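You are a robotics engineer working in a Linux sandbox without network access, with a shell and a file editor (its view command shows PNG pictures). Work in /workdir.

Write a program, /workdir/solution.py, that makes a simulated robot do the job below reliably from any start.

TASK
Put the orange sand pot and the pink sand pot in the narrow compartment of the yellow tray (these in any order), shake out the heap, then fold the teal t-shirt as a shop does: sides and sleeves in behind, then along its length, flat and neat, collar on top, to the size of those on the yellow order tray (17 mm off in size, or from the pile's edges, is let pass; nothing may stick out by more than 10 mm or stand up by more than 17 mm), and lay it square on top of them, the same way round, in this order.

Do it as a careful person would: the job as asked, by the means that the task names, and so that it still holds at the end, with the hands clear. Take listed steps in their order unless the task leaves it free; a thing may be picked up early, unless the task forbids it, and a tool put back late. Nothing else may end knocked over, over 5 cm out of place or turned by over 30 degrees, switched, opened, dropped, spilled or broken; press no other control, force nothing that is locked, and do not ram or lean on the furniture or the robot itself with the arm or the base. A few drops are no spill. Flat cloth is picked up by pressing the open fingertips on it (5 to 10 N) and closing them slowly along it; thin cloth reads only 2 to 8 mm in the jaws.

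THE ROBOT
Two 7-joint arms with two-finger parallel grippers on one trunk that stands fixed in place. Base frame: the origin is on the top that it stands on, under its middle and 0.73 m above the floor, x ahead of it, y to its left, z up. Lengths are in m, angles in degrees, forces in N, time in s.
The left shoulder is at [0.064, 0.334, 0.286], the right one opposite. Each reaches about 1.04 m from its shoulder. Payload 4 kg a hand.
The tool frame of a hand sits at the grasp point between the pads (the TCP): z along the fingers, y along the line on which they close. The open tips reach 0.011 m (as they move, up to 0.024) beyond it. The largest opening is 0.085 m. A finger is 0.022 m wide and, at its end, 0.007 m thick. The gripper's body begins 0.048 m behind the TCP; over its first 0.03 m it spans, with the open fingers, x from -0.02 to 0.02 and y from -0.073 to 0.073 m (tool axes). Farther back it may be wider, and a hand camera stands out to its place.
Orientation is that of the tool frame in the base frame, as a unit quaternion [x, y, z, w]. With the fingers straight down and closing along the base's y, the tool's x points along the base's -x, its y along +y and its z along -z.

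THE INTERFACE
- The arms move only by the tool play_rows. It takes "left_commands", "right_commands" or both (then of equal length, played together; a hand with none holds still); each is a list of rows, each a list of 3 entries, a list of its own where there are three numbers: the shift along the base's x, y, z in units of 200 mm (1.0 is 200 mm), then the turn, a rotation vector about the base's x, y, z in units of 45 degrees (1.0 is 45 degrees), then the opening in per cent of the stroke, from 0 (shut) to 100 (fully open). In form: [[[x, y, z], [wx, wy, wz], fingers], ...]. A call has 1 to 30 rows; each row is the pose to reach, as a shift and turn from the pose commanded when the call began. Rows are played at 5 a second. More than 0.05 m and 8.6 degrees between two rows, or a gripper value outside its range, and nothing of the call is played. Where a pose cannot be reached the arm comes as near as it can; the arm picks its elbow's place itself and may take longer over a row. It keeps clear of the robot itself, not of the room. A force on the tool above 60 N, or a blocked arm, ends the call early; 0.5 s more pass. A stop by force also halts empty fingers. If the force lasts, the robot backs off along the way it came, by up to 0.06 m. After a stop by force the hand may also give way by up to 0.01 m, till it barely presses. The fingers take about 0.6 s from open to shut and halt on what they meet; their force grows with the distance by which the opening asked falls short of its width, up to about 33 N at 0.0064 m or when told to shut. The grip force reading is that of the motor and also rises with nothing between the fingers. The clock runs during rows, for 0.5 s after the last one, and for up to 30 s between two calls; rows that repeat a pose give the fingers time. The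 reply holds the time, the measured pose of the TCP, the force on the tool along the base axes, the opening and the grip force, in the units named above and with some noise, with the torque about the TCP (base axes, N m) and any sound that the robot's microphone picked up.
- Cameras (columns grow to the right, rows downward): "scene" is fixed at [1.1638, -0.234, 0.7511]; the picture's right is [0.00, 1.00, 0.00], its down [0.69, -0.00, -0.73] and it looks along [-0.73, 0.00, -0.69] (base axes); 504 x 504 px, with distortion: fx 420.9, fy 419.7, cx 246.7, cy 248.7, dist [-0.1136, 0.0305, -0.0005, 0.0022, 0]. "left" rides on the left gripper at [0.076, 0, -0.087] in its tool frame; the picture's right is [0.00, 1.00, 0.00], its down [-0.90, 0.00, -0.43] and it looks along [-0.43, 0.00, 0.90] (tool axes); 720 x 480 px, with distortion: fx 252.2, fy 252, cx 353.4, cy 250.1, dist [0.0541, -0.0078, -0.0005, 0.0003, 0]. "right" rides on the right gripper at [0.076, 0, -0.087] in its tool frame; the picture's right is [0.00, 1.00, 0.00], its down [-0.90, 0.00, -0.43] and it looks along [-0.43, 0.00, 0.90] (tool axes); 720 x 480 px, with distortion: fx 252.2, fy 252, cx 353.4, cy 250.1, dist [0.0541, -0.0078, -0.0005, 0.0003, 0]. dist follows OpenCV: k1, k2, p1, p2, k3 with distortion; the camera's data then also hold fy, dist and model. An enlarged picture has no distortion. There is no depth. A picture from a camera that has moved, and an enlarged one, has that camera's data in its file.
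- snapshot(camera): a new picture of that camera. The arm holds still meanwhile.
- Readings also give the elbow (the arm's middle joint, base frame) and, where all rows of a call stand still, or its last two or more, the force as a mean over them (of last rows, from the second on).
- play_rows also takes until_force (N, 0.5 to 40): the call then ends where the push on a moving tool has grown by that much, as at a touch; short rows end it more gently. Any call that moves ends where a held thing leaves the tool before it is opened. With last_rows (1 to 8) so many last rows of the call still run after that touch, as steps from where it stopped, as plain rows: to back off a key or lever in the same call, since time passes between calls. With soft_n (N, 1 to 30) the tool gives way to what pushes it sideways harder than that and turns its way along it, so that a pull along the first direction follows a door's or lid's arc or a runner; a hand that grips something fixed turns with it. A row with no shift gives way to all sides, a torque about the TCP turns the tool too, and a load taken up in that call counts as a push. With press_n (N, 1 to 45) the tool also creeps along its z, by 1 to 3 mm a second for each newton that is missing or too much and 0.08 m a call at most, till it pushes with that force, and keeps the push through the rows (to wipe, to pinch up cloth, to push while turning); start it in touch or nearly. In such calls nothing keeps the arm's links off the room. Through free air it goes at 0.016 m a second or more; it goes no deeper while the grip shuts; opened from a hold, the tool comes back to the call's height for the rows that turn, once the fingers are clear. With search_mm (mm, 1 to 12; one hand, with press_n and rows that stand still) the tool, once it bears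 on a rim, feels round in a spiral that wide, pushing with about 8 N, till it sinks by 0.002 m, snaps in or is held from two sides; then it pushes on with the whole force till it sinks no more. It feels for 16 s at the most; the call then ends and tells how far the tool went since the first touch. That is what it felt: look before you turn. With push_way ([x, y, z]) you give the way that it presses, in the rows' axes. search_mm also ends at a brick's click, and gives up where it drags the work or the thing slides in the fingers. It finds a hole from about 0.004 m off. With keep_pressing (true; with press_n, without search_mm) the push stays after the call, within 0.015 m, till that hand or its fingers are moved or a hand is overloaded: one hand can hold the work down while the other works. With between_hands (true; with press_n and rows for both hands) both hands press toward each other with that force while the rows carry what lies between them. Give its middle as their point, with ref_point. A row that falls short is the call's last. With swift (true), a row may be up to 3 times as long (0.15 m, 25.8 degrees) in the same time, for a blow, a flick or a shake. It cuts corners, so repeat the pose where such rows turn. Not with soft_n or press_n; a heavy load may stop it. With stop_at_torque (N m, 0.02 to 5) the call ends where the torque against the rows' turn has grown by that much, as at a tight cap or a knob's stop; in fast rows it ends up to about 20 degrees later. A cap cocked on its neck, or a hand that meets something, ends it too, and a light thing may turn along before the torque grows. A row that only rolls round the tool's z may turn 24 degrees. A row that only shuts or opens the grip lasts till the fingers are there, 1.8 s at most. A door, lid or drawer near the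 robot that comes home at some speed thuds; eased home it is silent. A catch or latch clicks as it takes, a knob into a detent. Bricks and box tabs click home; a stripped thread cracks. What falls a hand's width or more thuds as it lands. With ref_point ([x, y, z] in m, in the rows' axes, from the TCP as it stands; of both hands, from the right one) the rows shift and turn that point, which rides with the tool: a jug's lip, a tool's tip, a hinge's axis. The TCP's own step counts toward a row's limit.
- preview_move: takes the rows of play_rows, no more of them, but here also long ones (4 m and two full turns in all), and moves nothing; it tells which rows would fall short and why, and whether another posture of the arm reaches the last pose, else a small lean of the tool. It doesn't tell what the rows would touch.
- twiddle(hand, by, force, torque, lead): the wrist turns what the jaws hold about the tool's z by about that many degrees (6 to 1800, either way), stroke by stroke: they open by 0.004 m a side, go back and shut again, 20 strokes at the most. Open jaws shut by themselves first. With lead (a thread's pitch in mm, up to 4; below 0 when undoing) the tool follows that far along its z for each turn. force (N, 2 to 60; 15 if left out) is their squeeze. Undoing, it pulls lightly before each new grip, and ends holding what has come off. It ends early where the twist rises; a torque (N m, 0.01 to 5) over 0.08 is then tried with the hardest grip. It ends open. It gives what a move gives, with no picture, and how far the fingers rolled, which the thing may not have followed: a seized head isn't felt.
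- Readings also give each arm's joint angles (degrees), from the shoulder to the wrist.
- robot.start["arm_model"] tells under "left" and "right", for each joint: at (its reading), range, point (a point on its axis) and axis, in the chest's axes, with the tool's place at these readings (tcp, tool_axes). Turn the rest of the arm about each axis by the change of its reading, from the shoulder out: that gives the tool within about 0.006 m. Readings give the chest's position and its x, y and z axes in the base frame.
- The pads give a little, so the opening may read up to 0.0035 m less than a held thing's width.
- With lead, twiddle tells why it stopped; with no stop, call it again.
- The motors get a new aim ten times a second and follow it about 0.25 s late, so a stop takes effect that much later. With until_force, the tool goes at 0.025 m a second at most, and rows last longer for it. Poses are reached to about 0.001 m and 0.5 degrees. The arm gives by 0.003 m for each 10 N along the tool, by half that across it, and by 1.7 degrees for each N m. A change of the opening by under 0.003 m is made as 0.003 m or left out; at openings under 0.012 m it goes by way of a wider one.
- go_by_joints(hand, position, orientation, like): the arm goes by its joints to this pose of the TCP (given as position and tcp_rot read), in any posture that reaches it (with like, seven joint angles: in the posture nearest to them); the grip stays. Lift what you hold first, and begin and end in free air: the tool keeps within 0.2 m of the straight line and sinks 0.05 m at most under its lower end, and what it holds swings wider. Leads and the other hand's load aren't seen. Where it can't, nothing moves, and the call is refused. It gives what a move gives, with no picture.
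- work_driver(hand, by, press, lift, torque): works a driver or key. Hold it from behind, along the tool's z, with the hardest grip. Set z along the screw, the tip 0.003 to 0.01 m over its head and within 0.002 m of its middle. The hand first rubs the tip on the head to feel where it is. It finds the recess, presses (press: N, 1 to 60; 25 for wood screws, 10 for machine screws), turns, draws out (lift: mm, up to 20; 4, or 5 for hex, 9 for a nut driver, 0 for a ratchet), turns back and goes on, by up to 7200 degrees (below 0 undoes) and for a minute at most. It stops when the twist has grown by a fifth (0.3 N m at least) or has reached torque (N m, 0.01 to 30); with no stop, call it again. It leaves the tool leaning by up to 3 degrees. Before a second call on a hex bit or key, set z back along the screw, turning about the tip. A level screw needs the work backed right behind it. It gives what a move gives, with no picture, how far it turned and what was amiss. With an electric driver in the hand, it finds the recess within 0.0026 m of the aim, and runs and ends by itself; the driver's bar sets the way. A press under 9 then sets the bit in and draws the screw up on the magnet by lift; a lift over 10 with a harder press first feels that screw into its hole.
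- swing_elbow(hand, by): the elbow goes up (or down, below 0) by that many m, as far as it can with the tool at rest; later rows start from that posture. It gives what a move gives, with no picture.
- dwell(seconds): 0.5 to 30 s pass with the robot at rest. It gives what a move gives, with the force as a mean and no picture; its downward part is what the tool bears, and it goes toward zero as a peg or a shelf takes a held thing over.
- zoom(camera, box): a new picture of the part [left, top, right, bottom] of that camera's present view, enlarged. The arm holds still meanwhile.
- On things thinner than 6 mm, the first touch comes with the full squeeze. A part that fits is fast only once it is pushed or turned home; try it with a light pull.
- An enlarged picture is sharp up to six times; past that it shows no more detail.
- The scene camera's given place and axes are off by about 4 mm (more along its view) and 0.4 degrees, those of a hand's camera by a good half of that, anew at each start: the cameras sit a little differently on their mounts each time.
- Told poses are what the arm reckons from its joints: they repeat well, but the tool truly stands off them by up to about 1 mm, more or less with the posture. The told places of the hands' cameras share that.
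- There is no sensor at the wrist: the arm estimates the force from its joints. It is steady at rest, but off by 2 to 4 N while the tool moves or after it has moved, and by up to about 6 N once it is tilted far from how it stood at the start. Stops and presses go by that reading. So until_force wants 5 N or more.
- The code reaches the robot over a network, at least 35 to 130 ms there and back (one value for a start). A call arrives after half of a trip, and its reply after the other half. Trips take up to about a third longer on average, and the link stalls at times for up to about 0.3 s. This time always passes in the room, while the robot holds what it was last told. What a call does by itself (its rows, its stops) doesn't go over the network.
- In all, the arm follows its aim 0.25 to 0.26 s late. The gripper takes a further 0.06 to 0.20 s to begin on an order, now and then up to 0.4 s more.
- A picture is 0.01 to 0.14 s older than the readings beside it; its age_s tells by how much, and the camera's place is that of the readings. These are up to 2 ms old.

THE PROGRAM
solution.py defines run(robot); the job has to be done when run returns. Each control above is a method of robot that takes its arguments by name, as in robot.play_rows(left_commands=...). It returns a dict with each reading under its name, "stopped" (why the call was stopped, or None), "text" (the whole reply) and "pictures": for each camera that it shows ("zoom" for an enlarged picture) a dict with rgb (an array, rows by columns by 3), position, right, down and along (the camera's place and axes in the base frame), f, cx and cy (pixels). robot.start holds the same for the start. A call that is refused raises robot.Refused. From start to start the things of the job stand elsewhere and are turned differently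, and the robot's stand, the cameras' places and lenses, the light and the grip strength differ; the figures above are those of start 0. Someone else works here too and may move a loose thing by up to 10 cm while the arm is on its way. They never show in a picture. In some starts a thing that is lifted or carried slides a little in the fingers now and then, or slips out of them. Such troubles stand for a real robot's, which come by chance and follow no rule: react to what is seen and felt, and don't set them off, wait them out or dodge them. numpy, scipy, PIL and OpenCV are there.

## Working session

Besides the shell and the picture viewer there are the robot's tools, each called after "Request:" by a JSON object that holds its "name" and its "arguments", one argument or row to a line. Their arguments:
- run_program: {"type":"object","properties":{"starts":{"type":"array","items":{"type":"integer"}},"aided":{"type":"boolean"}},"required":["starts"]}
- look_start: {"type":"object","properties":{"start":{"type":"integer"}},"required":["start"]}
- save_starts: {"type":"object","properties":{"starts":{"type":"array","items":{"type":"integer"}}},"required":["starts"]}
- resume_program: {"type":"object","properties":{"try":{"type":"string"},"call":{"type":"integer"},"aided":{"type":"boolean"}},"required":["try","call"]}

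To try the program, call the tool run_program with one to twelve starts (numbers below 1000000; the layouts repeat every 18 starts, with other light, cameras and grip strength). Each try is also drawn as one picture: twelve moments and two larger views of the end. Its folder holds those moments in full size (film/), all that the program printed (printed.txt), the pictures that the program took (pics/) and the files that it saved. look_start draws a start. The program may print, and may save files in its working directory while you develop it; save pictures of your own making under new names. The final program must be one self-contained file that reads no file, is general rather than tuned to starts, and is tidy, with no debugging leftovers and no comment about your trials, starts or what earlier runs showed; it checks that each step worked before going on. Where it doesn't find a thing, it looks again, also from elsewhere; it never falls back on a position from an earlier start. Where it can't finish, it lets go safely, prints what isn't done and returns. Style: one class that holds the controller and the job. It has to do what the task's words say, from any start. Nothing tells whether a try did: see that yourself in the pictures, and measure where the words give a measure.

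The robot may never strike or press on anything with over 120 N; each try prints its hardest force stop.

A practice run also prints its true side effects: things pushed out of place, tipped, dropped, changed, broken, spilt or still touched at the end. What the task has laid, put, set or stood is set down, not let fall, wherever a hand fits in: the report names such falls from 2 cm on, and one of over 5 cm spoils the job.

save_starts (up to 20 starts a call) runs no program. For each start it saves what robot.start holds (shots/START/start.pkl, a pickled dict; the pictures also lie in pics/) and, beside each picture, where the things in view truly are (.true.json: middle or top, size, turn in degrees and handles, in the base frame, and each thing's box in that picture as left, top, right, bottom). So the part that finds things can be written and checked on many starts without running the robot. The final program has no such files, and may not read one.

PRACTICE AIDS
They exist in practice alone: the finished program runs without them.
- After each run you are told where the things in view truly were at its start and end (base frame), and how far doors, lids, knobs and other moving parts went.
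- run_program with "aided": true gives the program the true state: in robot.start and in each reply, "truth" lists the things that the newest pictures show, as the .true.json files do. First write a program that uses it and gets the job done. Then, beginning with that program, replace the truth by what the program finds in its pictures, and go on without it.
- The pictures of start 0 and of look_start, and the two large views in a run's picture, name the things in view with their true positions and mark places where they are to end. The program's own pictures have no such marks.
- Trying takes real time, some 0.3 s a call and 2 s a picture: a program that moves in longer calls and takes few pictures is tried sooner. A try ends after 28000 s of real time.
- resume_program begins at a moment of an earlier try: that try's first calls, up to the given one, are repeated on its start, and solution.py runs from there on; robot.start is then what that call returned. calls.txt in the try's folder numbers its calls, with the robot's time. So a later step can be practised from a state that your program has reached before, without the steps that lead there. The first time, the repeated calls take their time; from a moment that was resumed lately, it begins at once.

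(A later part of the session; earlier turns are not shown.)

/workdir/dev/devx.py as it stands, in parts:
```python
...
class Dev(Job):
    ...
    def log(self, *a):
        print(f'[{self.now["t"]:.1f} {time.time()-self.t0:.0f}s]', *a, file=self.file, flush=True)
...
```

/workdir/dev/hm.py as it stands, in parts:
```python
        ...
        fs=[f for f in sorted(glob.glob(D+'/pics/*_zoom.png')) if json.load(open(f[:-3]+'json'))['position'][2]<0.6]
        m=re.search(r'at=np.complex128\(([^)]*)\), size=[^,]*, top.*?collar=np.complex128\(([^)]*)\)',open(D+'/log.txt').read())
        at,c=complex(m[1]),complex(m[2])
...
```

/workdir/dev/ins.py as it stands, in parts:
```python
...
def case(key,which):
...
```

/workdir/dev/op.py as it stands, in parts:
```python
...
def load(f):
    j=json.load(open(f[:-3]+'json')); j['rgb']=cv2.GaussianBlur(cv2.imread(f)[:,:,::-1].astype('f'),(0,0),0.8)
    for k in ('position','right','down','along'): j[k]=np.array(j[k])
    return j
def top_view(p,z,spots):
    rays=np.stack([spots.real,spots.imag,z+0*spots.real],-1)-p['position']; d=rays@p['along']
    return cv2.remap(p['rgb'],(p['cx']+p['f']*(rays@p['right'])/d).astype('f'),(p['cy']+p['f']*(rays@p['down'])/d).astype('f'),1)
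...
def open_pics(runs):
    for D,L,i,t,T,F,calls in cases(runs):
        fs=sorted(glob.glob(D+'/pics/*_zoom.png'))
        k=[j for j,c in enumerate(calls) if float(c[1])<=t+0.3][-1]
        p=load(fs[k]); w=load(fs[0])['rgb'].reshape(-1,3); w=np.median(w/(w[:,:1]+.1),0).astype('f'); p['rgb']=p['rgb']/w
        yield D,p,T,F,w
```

View /tmp/m.png

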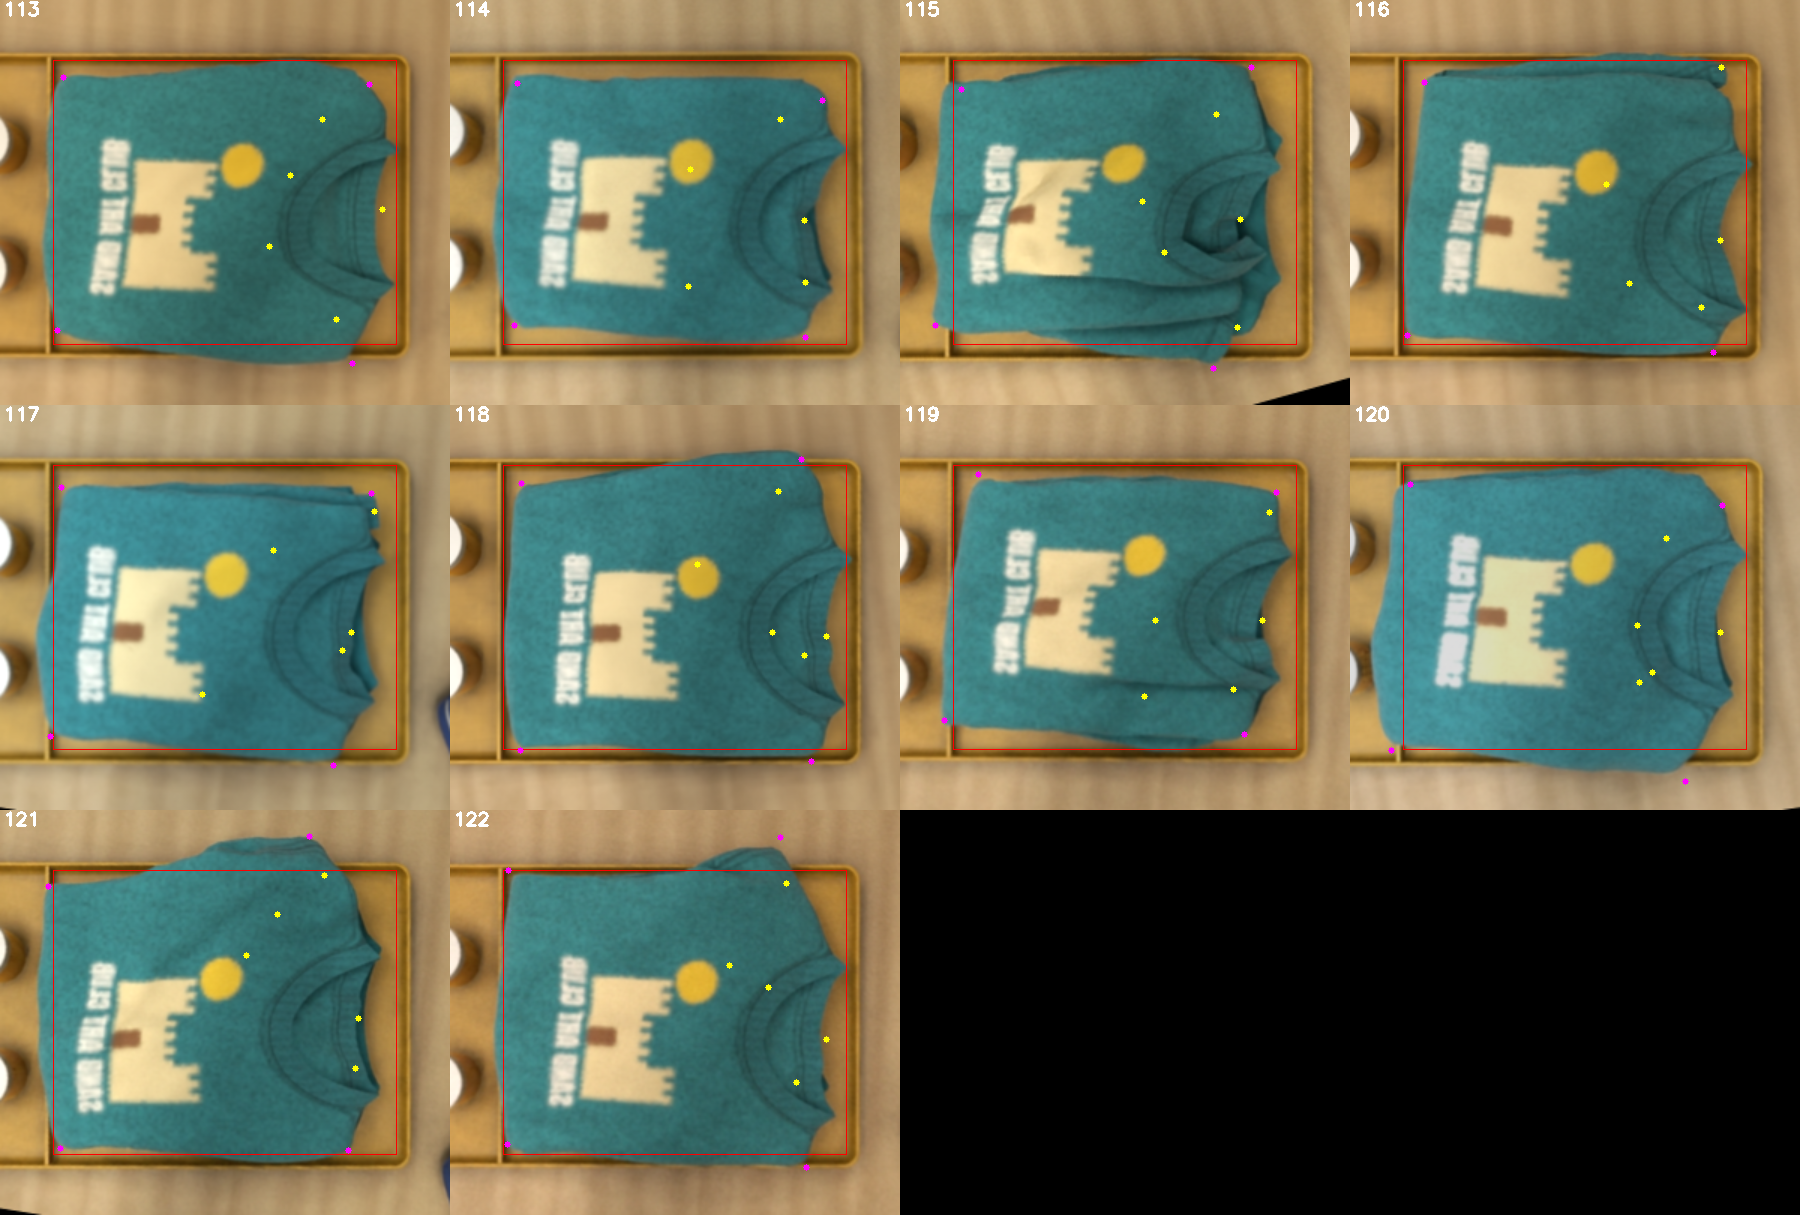

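```bash
cd /workdir/runs; grep -h "POTS DONE" 025_*/log.txt 027_*/log.txt | sed 's/np.complex128//g; s/np.float64//g' | python3 -c "
import sys,re
from types import SimpleNamespace as namespace
for l in sys.stdin:
    p=eval(l[l.rindex('namespace'):]); print(f'{p.size.real:.4f} {p.size.imag:.4f}',end=' | ')
"; echo; grep -c "slipped" 02[57]_*/log.txt | grep -v ":0"; grep -h "slipped" 01*/log.txt 02*/log.txt | cut -c1-100 | sed 's/.*\] //' | sort | uniq -c; grep -h "on pile\|strip held" 027_start11[3467]/log.txt | cut -c1-150; python3 - <<'EOF'
import json
for t in json.load(open('/workdir/shots/0/pics/000_scene.true.json'))['things']: print({k:v for k,v in t.items() if k!='box'})
EOF
nproc
```

```text
0.2212 0.1830 | 0.2223 0.1845 | 0.2219 0.1834 | 0.2211 0.1830 | 0.2210 0.1834 | 0.2224 0.1838 | 0.2236 0.1844 | 0.2213 0.1831 | 0.2233 0.1847 | 0.2225 0.1838 | 0.2189 0.1815 | 0.2229 0.1844 | 0.2201 0.1826 | 0.2210 0.1810 | 0.2231 0.1847 | 0.2230 0.1839 | 0.2218 0.1833 | 0.2214 0.1830 | 0.2205 0.1824 | 0.2225 0.1839 | 0.2221 0.1839 | 0.2202 0.1830 | 
027_start115/log.txt:1
      2     raise Slipped('the cloth slipped or caught on the way')
      2 <run_path>.Slipped: the cloth slipped or caught on the way
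      1 slipped the cloth slipped or caught on the way
[253.1 1122s]   strip held l (0.351,-0.002,0.0076) yaw -1 lean (17,-1) gap 0.0078 F [1.3, -0.3, 7.6] q [60, 38, 1, 120, 48, 19, 77] el [0.19, 0.11, 0.
[253.1 1122s]   strip held r (0.422,-0.004,0.0086) yaw 179 lean (-10,-0) gap 0.0067 F [0.3, -0.3, 2.7] q [31, 49, -11, 87, 2, 52, -42] el [0.33, -0.17
[263.6 1222s]   on pile l (0.699,-0.180,0.0693) yaw -5 lean (27,-14) gap 0.0078 F [1.6, 0.0, 2.8] q [40, 61, -3, 54, 15, 36, 134] el [0.34, 0.1, 0.49]
[263.6 1222s]   on pile r (0.773,-0.194,0.0691) yaw 175 lean (2,20) gap 0.0067 F [-0.8, -0.3, 1.1] q [-1, 70, -14, 30, -7, 78, -7] el [0.45, -0.34, 0.
[258.1 1112s]   strip held l (0.360,0.009,0.0072) yaw -2 lean (17,-1) gap 0.0072 F [0.1, -1.7, 6.5] q [59, 38, 2, 120, 48, 17, 79] el [0.2, 0.11, 0.62
[258.1 1112s]   strip held r (0.427,0.007,0.0085) yaw 178 lean (-10,-0) gap 0.0068 F [0.8, 0.3, 3.8] q [30, 51, -15, 85, 6, 54, -46] el [0.35, -0.17, 
[269.6 1238s]   on pile l (0.741,-0.165,0.0690) yaw 0 lean (28,-12) gap 0.0068 F [1.5, -0.4, 1.0] q [38, 65, -3, 45, 16, 41, 132] el [0.36, 0.1, 0.46]
[269.6 1238s]   on pile r (0.811,-0.174,0.0681) yaw 180 lean (8,22) gap 0.0068 F [-1.4, -0.9, 2.7] q [-2, 72, -21, 29, -1, 70, -3] el [0.46, -0.35, 0.
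[254.4 1104s]   strip held l (0.354,0.009,0.0071) yaw -0 lean (17,-1) gap 0.0072 F [0.9, 1.7, 7.1] q [59, 38, 2, 121, 48, 18, 76] el [0.2, 0.11, 0.62]
[254.4 1104s]   strip held r (0.430,0.009,0.0092) yaw 179 lean (-10,0) gap 0.0072 F [0.5, 0.9, 2.7] q [32, 50, -12, 84, 3, 53, -42] el [0.34, -0.17, 0
[265.7 1213s]   on pile l (0.711,-0.199,0.0686) yaw 4 lean (29,-10) gap 0.0072 F [1.8, 1.9, 1.2] q [43, 66, -2, 43, 20, 44, 122] el [0.34, 0.07, 0.46]
[265.7 1213s]   on pile r (0.792,-0.201,0.0693) yaw 183 lean (4,21) gap 0.0072 F [-1.4, 0.6, 1.8] q [-3, 72, -16, 27, -5, 77, 2] el [0.46, -0.35, 0.42
[289.1 1205s]   strip held l (0.356,0.008,0.0065) yaw 1 lean (17,-0) gap 0.0084 F [-2.6, 0.8, 8.4] q [60, 38, 2, 120, 49, 19, 75] el [0.2, 0.11, 0.62]
[289.1 1205s]   strip held r (0.422,0.007,0.0082) yaw 181 lean (-10,-1) gap 0.0067 F [1.8, 0.6, 3.8] q [31, 51, -14, 85, 6, 53, -44] el [0.34, -0.17, 
[299.9 1320s]   on pile l (0.672,-0.156,0.0688) yaw -9 lean (26,-16) gap 0.0079 F [-3.7, 0.6, -2.1] q [37, 56, -6, 66, 18, 29, 136] el [0.34, 0.12, 0.
[299.9 1320s]   on pile r (0.741,-0.175,0.0676) yaw 172 lean (3,20) gap 0.0067 F [0.4, 0.0, 0.8] q [-3, 63, -20, 48, -2, 65, -13] el [0.43, -0.36, 0.4
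{'name': 'orange sand pot', 'centre': [0.52, -0.274, 0.022], 'size': [0.044, 0.044, 0.044], 'yaw': -11.0, 'tilt': 0, 'foot_top_z': [0.0, 0.044]}
{'name': 'narrow compartment of the yellow tray', 'top': [0.73, -0.289, 0.004], 'size': [0.216, 0.078], 'yaw': -13.0}
{'name': 'pink sand pot', 'centre': [0.506, -0.153, 0.022], 'size': [0.044, 0.044, 0.044], 'yaw': -1.0, 'tilt': 0, 'foot_top_z': [0.0, 0.044]}
{'name': 'teal t-shirt', 'centre': [0.235, -0.159, 0.032], 'corners': [[0.352, -0.112, 0.008], [0.279, -0.061, 0.002], [0.135, -0.23, 0.004], [0.184, -0.26, 0.004]], 'top_z': 0.111, 'own_corners': [[0.239, -0.238, 0.001], [0.23, -0.166, 0.001], [0.333, -0.11, 0.001], [0.158, -0.214, 0.001]], 'lies_open': 0.2, 'neck': [0.257, -0.075, 0.005]}
2
```

```bash
cd /workdir/dev; cat > sh.py <<'EOF'
# relative shift of the layers: strip -> laid -> patted -> again
import sys,re,glob,numpy as np
from types import SimpleNamespace as namespace
R=[]
for run in sys.argv[1].split(','):
  for D in sorted(glob.glob(f'/workdir/runs/{run}_start*'),key=lambda d:int(d.split('start')[1])):
    L=open(D+'/log.txt').read().split('\n')
    if len(L)<3: continue
    V=eval(L[0][L[0].index('{'):]); t=None; out=[]
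    for l in L:
        if 'POTS DONE' in l and 'namespace' in l: pile=eval(l[l.rindex('namespace'):])
        if '] truth' in l: t=eval(l[l.index('{'):l.rindex('}')+1])
        if '] strip (' in l:
            m=re.search(r'strip \((.*?)\) (\S+) len (\S+) widths (.*)',l); top=complex(m[1]); d=np.exp(1j*np.radians(float(m[2])))
            q0=np.array([-((complex(*p[:2])-top)/d).imag for p in t['own_corners']+[t['neck']]])
        if re.search(r'\] (laid|patted|again) \{',l):
            T=eval(l[l.index('{'):]); q=np.array([((complex(*p[:2])-pile.at)/pile.collar).imag for p in T['own_corners']+[T['neck']]])-q0
            out+=[q[4],q[:2].mean(),q[0]-q[1]]
    if len(out)==9: print(D[14:].ljust(12),V.get('lean0'),np.round(np.array(out)*1e3).astype(int)); R.append(out)
  print(np.round(np.mean(R,0)*1e3,1),np.round(np.std(R,0)*1e3,1)); R=[]
EOF
python3 sh.py 025,027
```

```text
025_start100 None [ -4 -25  26  -1 -24  32   8 -22  31]
025_start101 None [  4 -26  18  11 -23  24 -29 -53  19]
025_start102 None [ -2 -11  54   1 -10  58   3 -10  55]
025_start103 None [-12 -16  25  -9 -13  27  -7 -16  31]
025_start104 None [ 17   2  36  23   6  40   6 -12  38]
025_start105 None [ -4 -14  20  -1 -12  21   8  -8  27]
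025_start106 None [ 12 -14  29  19 -10  37  11 -13  32]
025_start107 None [ 7 -9 -2  9 -7  0 16 -4  0]
025_start108 None [ -7 -32  89  -6 -32  90  -7 -32  90]
025_start109 None [  7 -11  45  10  -9  47   3 -13  41]
025_start111 None [ -8 -14  -9  -5 -13  -6 -33 -16   5]
[  0.9 -15.3  30.    4.6 -13.3  33.5  -2.  -17.9  33.3] [ 8.7  8.9 25.6 10.   9.6 25.2 15.3 13.  23.3]
027_start113 (17, 8) [ 9  9 30 11 10 28 15 13 30]
027_start114 (17, 13) [ 0 -3 13  4 -4 15  4 -2 18]
027_start115 (17, 3) [18  6 60 21  8 64 20  8 64]
027_start116 (17, 8) [14 -4 33 18 -2 36 21 -1 38]
027_start117 (17, 13) [ 11 -18   8  19 -14  18  24 -10  19]
027_start118 (17, 3) [  2 -12 -21   5  -8 -12   7  -9 -11]
027_start119 (17, 8) [15  1 12 16  3 14 19  4 14]
027_start120 (17, 13) [ 17  -4 -19  23  -1 -18  25   1 -18]
027_start121 (17, 3) [ -3 -26  17   2 -25  22   7 -23  26]
027_start122 (17, 8) [ 12 -26   0  10 -24   6  12 -22   7]
[ 9.4 -7.6 13.3 12.9 -5.8 17.5 15.4 -4.3 18.8] [ 7.  11.6 23.2  7.  11.4 22.2  7.2 11.3 22.4]
```

```bash
cd /workdir; ls start0/pics; python3 -c "
import cv2
a=cv2.imread('start0/pics/000_scene.png'); print(a.shape); cv2.imwrite('/tmp/m.png',cv2.resize(a,None,fx=2,fy=2,interpolation=cv2.INTER_CUBIC))"; grep -rn "0\.229\|0\.189" dev/*.py | head -8 | cut -c1-200
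```

```text
000_left.json
000_left.png
000_right.json
000_right.png
000_scene.json
000_scene.png
(504, 504, 3)
dev/devx.py:93:        self.pile = SimpleNamespace(at=complex(*N['top'][:2]) + 0.178 * v, collar=v, size=0.229 + 0.189j, top=0.046)
dev/ids.py:1:IDS = {(0.52, -0.274): 0, (0.499, -0.229): 1, (0.507, -0.277): 2, (0.491, -0.239): 3, (0.517, -0.236): 4, (0.506, -0.22): 5, (0.518, -0.224): 6, (0.5, -0.242): 7, (0.523, -0.281): 8, (0.5
dev/sol_008.py:764:IDS = {(0.52, -0.274): 0, (0.499, -0.229): 1, (0.507, -0.277): 2, (0.491, -0.239): 3, (0.517, -0.236): 4, (0.506, -0.22): 5, (0.518, -0.224): 6, (0.5, -0.242): 7, (0.523, -0.281): 8
dev/sol_008.py:861:        self.pile = SimpleNamespace(at=complex(*N['top'][:2]) + 0.178 * v, collar=v, size=0.229 + 0.189j, top=0.046)
```

View /tmp/m.png

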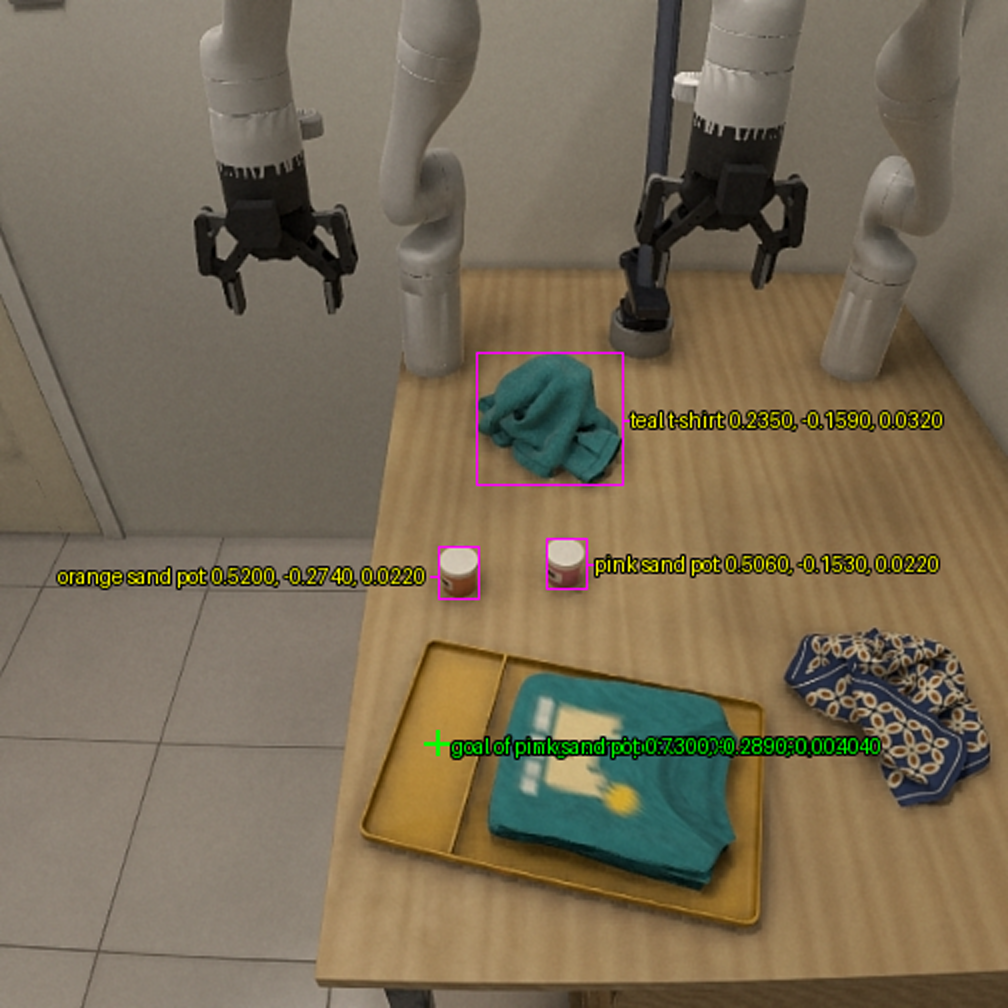

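```bash
cd /workdir/dev; cat > pl.py <<'EOF'
from op import *
ims=[]
for D in ['027_start113','027_start116','025_start103']:
    D='/workdir/runs/'+D; L=open(D+'/log.txt').read().split('\n')
    l=[x for x in L if 'POTS DONE' in x][0]; pile=eval(l[l.rindex('namespace'):])
    fs=sorted(glob.glob(D+'/pics/*_zoom.png')); row=[]
    local=np.arange(-0.14,0.14,0.0005)+1j*np.arange(-0.12,0.12,0.0005)[:,None]; spots=pile.at+pile.collar*local
    for f,z in ((fs[0],0.04),(fs[4],0.04),(D+'/pics/000_left.png',0.04)):
        p=load(f); v=top_view(p,z,spots); print(np.round((complex(*p['position'][:2])-pile.at)/pile.collar,3),p['position'][2])
        im=np.ascontiguousarray(np.clip(v*200/np.percentile(v[...,0],90),0,255).astype('B')[:,:,::-1])
        P=lambda z:(int((z.real+.14)*2000),int((z.imag+.12)*2000))
        cv2.rectangle(im,P(-.1145-.0945j),P(.1145+.0945j),(0,0,255),1); row.append(im)
    ims.append(np.hstack(row))
cv2.imwrite('/tmp/m.png',np.vstack(ims[:2]))
EOF
python3 pl.py
```

```text
(-0.048+0.082j) 0.5235
(-0.048+0.084j) 0.5233
(0.073+0.364j) 0.4592
(-0.021+0.094j) 0.5234
(-0.036+0.087j) 0.5229
(0.174+0.354j) 0.4588
(-0.062+0.091j) 0.5233
(-0.054+0.086j) 0.5242
(0.071+0.386j) 0.4583
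```

View /tmp/m.png

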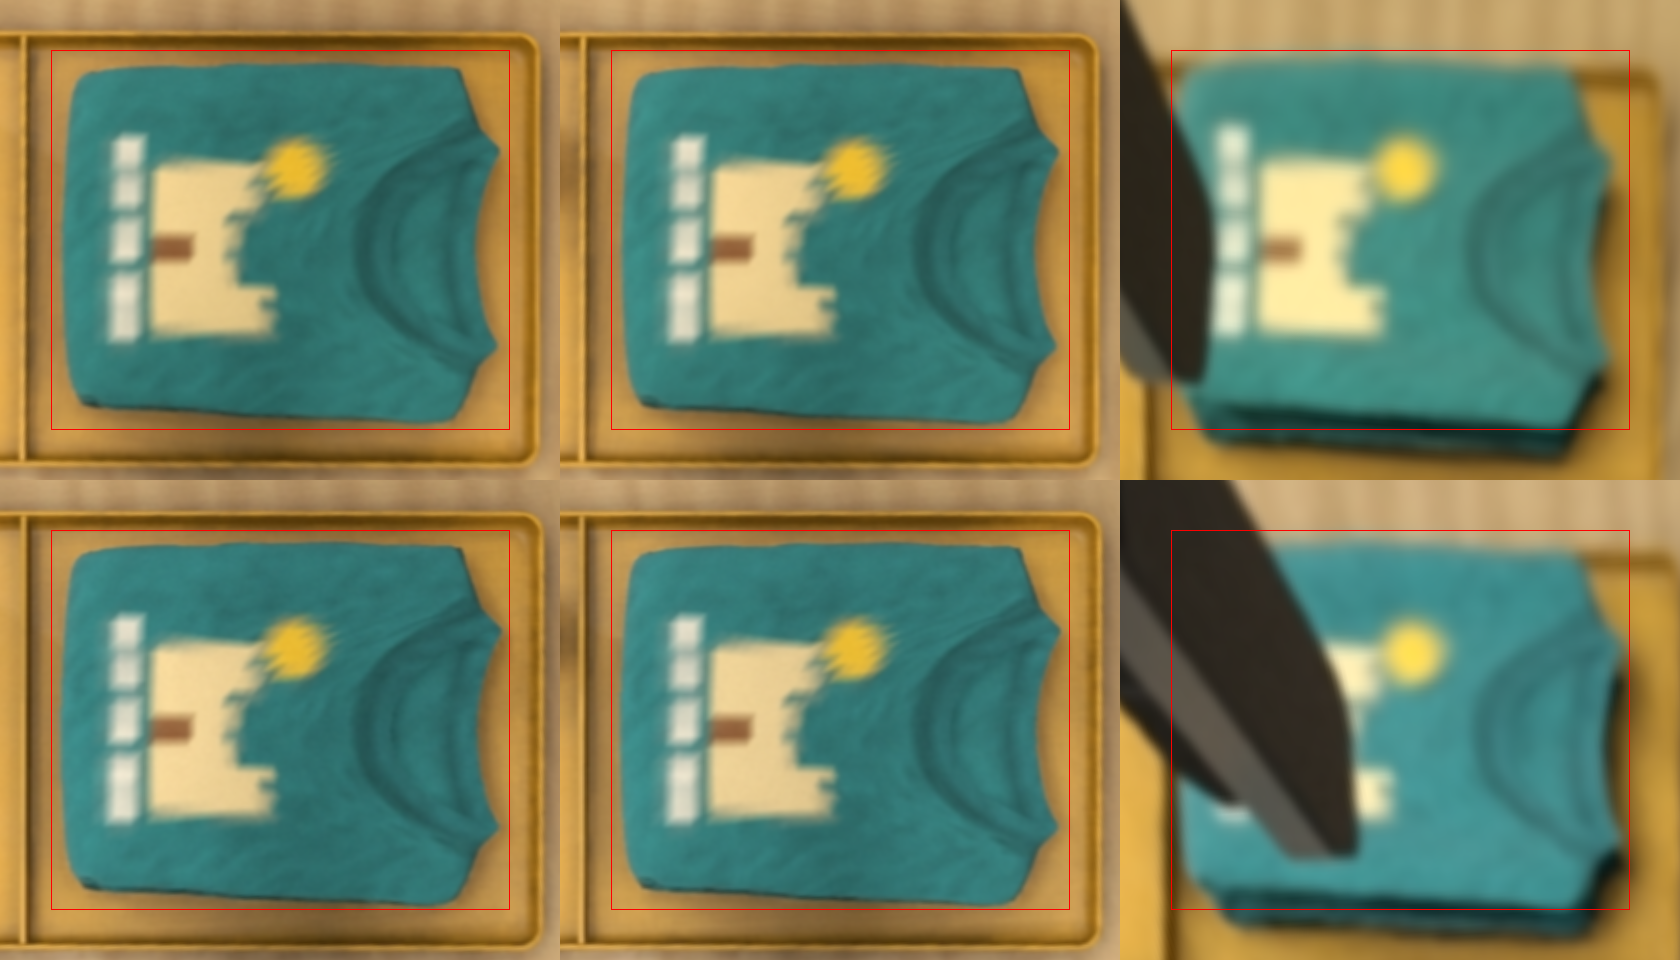

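```bash
cd /workdir; python3 - <<'EOF'
import json,glob,collections
c=collections.Counter(); ex={}
for f in glob.glob('**/*.true.json',recursive=True):
    j=json.load(open(f))
    for t in j['things']: c[t['name']]+=1; ex[t['name']]=t
    keys=set(j)
print(c,keys)
for k,v in ex.items(): print(v)
EOF
ls runs | head -20; ls tmp pics | head -40; grep -n "229\|189" dev/e*.py dev/geo.py dev/per.py dev/base.py dev/fold1.py dev/v1/* 2>/dev/null | cut -c1-200 | head
```

```text
Counter({'folded teal t-shirt': 57, 'orange sand pot': 54, 'narrow compartment of the yellow tray': 54, 'pink sand pot': 54, 'teal t-shirt': 54, 'batik mat': 27, 'yellow order tray': 12}) {'things', 'time_s'}
{'name': 'orange sand pot', 'centre': [0.499, -0.229, 0.022], 'size': [0.044, 0.044, 0.044], 'yaw': -12.0, 'tilt': 0, 'foot_top_z': [0.0, 0.044], 'box': [137, 131, 194, 169]}
{'name': 'narrow compartment of the yellow tray', 'top': [0.701, -0.303, 0.004], 'size': [0.216, 0.078], 'yaw': -7.0}
{'name': 'pink sand pot', 'centre': [0.51, -0.14, 0.022], 'size': [0.044, 0.044, 0.044], 'yaw': -14.0, 'tilt': 0, 'foot_top_z': [0.0, 0.044], 'box': [213, 142, 257, 178]}
{'name': 'teal t-shirt', 'centre': [0.235, -0.159, 0.032], 'corners': [[0.352, -0.112, 0.008], [0.279, -0.061, 0.002], [0.135, -0.23, 0.004], [0.184, -0.26, 0.004]], 'top_z': 0.111, 'own_corners': [[0.239, -0.238, 0.001], [0.23, -0.166, 0.001], [0.333, -0.11, 0.001], [0.158, -0.214, 0.001]], 'lies_open': 0.2, 'neck': [0.257, -0.075, 0.005], 'box': [225, -4, 244, 9]}
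{'name': 'folded teal t-shirt', 'centre': [0.721, -0.128, 0.014], 'size': [0.189, 0.229, 0.021], 'yaw': -7.0, 'tilt': 0, 'foot_top_z': [0.004, 0.025], 'box': [201, 235, 334, 313]}
{'name': 'batik mat', 'centre': [0.692, 0.18, 0.024], 'corners': [[0.802, 0.157, 0.001], [0.759, 0.262, 0.007], [0.599, 0.17, 0.005], [0.664, 0.072, 0.017]], 'top_z': 0.077, 'own_corners': [[0.651, 0.261, 0.001], [0.789, 0.179, 0.003], [0.74, 0.238, 0.024], [0.624, 0.122, 0.001]], 'lies_open': 0.22, 'box': [383, 216, 501, 319]}
{'name': 'yellow order tray', 'centre': [0.717, -0.168, 0.008], 'size': [0.23, 0.36, 0.016], 'yaw': -7.0, 'tilt': 0, 'foot_top_z': [0.0, 0.016], 'box': [118, 207, 354, 342]}
002_start2
003_start0
004_start0
005_start0
005_start1
005_start2
005_start3
006_start0
006_start1
006_start10
006_start11
006_start2
006_start3
006_start4
006_start5
006_start6
006_start7
006_start8
006_start9
007_start0
pics:

tmp:
a.png
b.png
log.txt
m0.png
m1.png
sol_019.py
v01.png
v02.png
v03.png
v04.png
v05.png
v06.png
v07.png
v08.png
v09.png
v10.png
v11.png
v12.png
```

```bash
cd /workdir/dev; cat > in2.py <<'EOF'
# cache cost volumes -> heights for all packs
from ins import *
out={}
keys=[f'025_{k}' for k in (100,101,102,103,104,105,106,107,108,109,111)]+[f'027_{k}' for k in range(113,123)]
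for key in keys:
    for which in (0,1,2):
        pile,P,T=case(key,which); spots=pile.at+pile.collar*local
        levels=np.arange(0.03,0.11,0.001); raw=[]
        for z in levels:
            G=[]
            for p in P:
                g=np.log(top_view(p,z,spots).sum(-1)+10); g=g-cv2.GaussianBlur(g,(0,0),3)
                G.append(g/np.sqrt(cv2.GaussianBlur(g**2,(0,0),3)+1e-6))
            raw.append(np.var(G,axis=0))
        d=dict(T=T,pile=pile,view=top_view(P[2],0.056,spots))
        for s in (3,5):
            c=np.array([cv2.GaussianBlur(r,(0,0),s) for r in raw]); d[s]=(c.argmin(0).astype('B'),c.min(0))
        out[key,which]=d
pickle.dump(out,open('/tmp/packs.pkl','wb'))
EOF
time python3 in2.py; cat > in3.py <<'EOF'
from ins import *
A=pickle.load(open('/tmp/packs.pkl','rb'))
disc=lambda r:cv2.getStructuringElement(2,(2*r+1,2*r+1))
def masks(v):
    r,g,b=cv2.split(v); t=((g>1.42*r)&(b<1.7*g)&(g>20)).astype('B')
    c=max(cv2.findContours(t,0,1)[0],key=cv2.contourArea); m=cv2.drawContours(np.zeros_like(t),[c],-1,1,-1)
    return t,m
if __name__=='__main__':
  for s in (3,5):
   for med in (5,11):
    for er in (4,8):
     for cm in (0.15,0.25,0.35):
        E=[]
        for k,d in A.items():
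            t,m=masks(d['view']); H=cv2.medianBlur(d[s][0],med)*0.001+0.03; ok=(cv2.erode(m,disc(er))>0)&(d[s][1]<cm)
            E.append(np.percentile(H[ok],99.8)-d['T']['top_z'])
        E=np.array(E)*1e3; print(s,med,er,cm,'mean %.1f sd %.1f'%(E.mean(),E.std()),np.round(np.percentile(E,[0,5,25,50,75,95,100])), round(ok.sum()/m.sum(),2))
EOF
python3 in3.py
```

```text
3 5 4 0.15 mean 17.5 sd 10.4 [-7.  0.  8. 19. 26. 31. 34.] 0.63
3 5 4 0.25 mean 22.9 sd 9.2 [-7.  2. 19. 24. 30. 32. 34.] 0.89
3 5 4 0.35 mean 23.5 sd 8.9 [-7.  3. 19. 25. 30. 32. 34.] 0.92
3 5 8 0.15 mean 15.9 sd 10.3 [-7. -1.  6. 18. 24. 31. 34.] 0.6
3 5 8 0.25 mean 21.2 sd 9.4 [-7.  1. 18. 24. 28. 32. 34.] 0.84
3 5 8 0.35 mean 22.3 sd 9.0 [-7.  1. 19. 24. 28. 32. 34.] 0.85
3 11 4 0.15 mean 12.9 sd 9.9 [-7. -2.  3. 14. 22. 28. 31.] 0.63
3 11 4 0.25 mean 19.4 sd 8.6 [-7.  0. 16. 21. 24. 31. 34.] 0.89
3 11 4 0.35 mean 20.4 sd 8.2 [-7.  3. 18. 21. 25. 31. 34.] 0.92
3 11 8 0.15 mean 11.9 sd 9.6 [-7. -2.  3. 12. 20. 29. 31.] 0.6
3 11 8 0.25 mean 17.1 sd 9.6 [-7. -2. 12. 19. 23. 31. 34.] 0.84
3 11 8 0.35 mean 18.4 sd 8.9 [-7.  0. 16. 19. 24. 31. 34.] 0.85
5 5 4 0.15 mean 0.2 sd 3.8 [-10.  -5.  -2.   0.   2.   5.  15.] 0.53
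5 5 4 0.25 mean 15.9 sd 11.5 [-7. -2.  5. 19. 25. 32. 34.] 0.86
5 5 4 0.35 mean 21.7 sd 9.3 [-7.  2. 19. 24. 28. 32. 34.] 0.91
5 5 8 0.15 mean 0.0 sd 3.3 [-10.  -5.  -2.   0.   2.   5.   7.] 0.52
5 5 8 0.25 mean 14.7 sd 11.5 [-7. -2.  4. 16. 24. 32. 34.] 0.83
5 5 8 0.35 mean 17.8 sd 10.4 [-7. -2. 11. 19. 26. 32. 34.] 0.85
5 11 4 0.15 mean -0.5 sd 3.0 [-10.  -6.  -3.   0.   2.   4.   6.] 0.53
5 11 4 0.25 mean 13.2 sd 11.8 [-7. -4.  2. 14. 24. 32. 34.] 0.86
5 11 4 0.35 mean 19.9 sd 9.6 [-7.  2. 17. 21. 26. 32. 34.] 0.91
5 11 8 0.15 mean -0.6 sd 3.0 [-10.  -6.  -3.   0.   2.   4.   4.] 0.52
5 11 8 0.25 mean 12.5 sd 11.9 [-7. -4.  1. 10. 24. 31. 34.] 0.83
5 11 8 0.35 mean 14.8 sd 11.5 [-7. -4.  5. 17. 24. 31. 34.] 0.85
real	1m7.402s
user	1m6.963s
sys	0m0.274s
```

```bash
cd /workdir/dev; cat > in4.py <<'EOF'
from in3 import *
ims=[]
for k in [k for k in A if k[1]==2][8:20]:
    d=A[k]; t,m=masks(d['view']); v=d['view']
    a=np.clip(v*np.array([1,.8,.5])*200/np.percentile(v[...,0],90),0,255).astype('B')[:,:,::-1].copy()
    H=cv2.medianBlur(d[5][0],5)*0.001+0.03
    h=cv2.applyColorMap(np.clip((H-0.04)/0.05*255,0,255).astype('B'),cv2.COLORMAP_TURBO)
    b=cv2.applyColorMap(np.clip(d[5][1]/0.4*255,0,255).astype('B'),cv2.COLORMAP_INFERNO)
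    cv2.drawContours(h,cv2.findContours(m,0,1)[0],-1,(255,255,255),1)
    cv2.putText(a,f"{k[0]} {d['T']['top_z']}",(3,15),0,.5,(255,255,255),1); ims.append(np.hstack([a,h,b]))
cv2.imwrite('/tmp/m.png',np.vstack([np.hstack(ims[i:i+2]) for i in range(0,len(ims),2)]))
EOF
python3 in4.py
```

```text
(no output)
```

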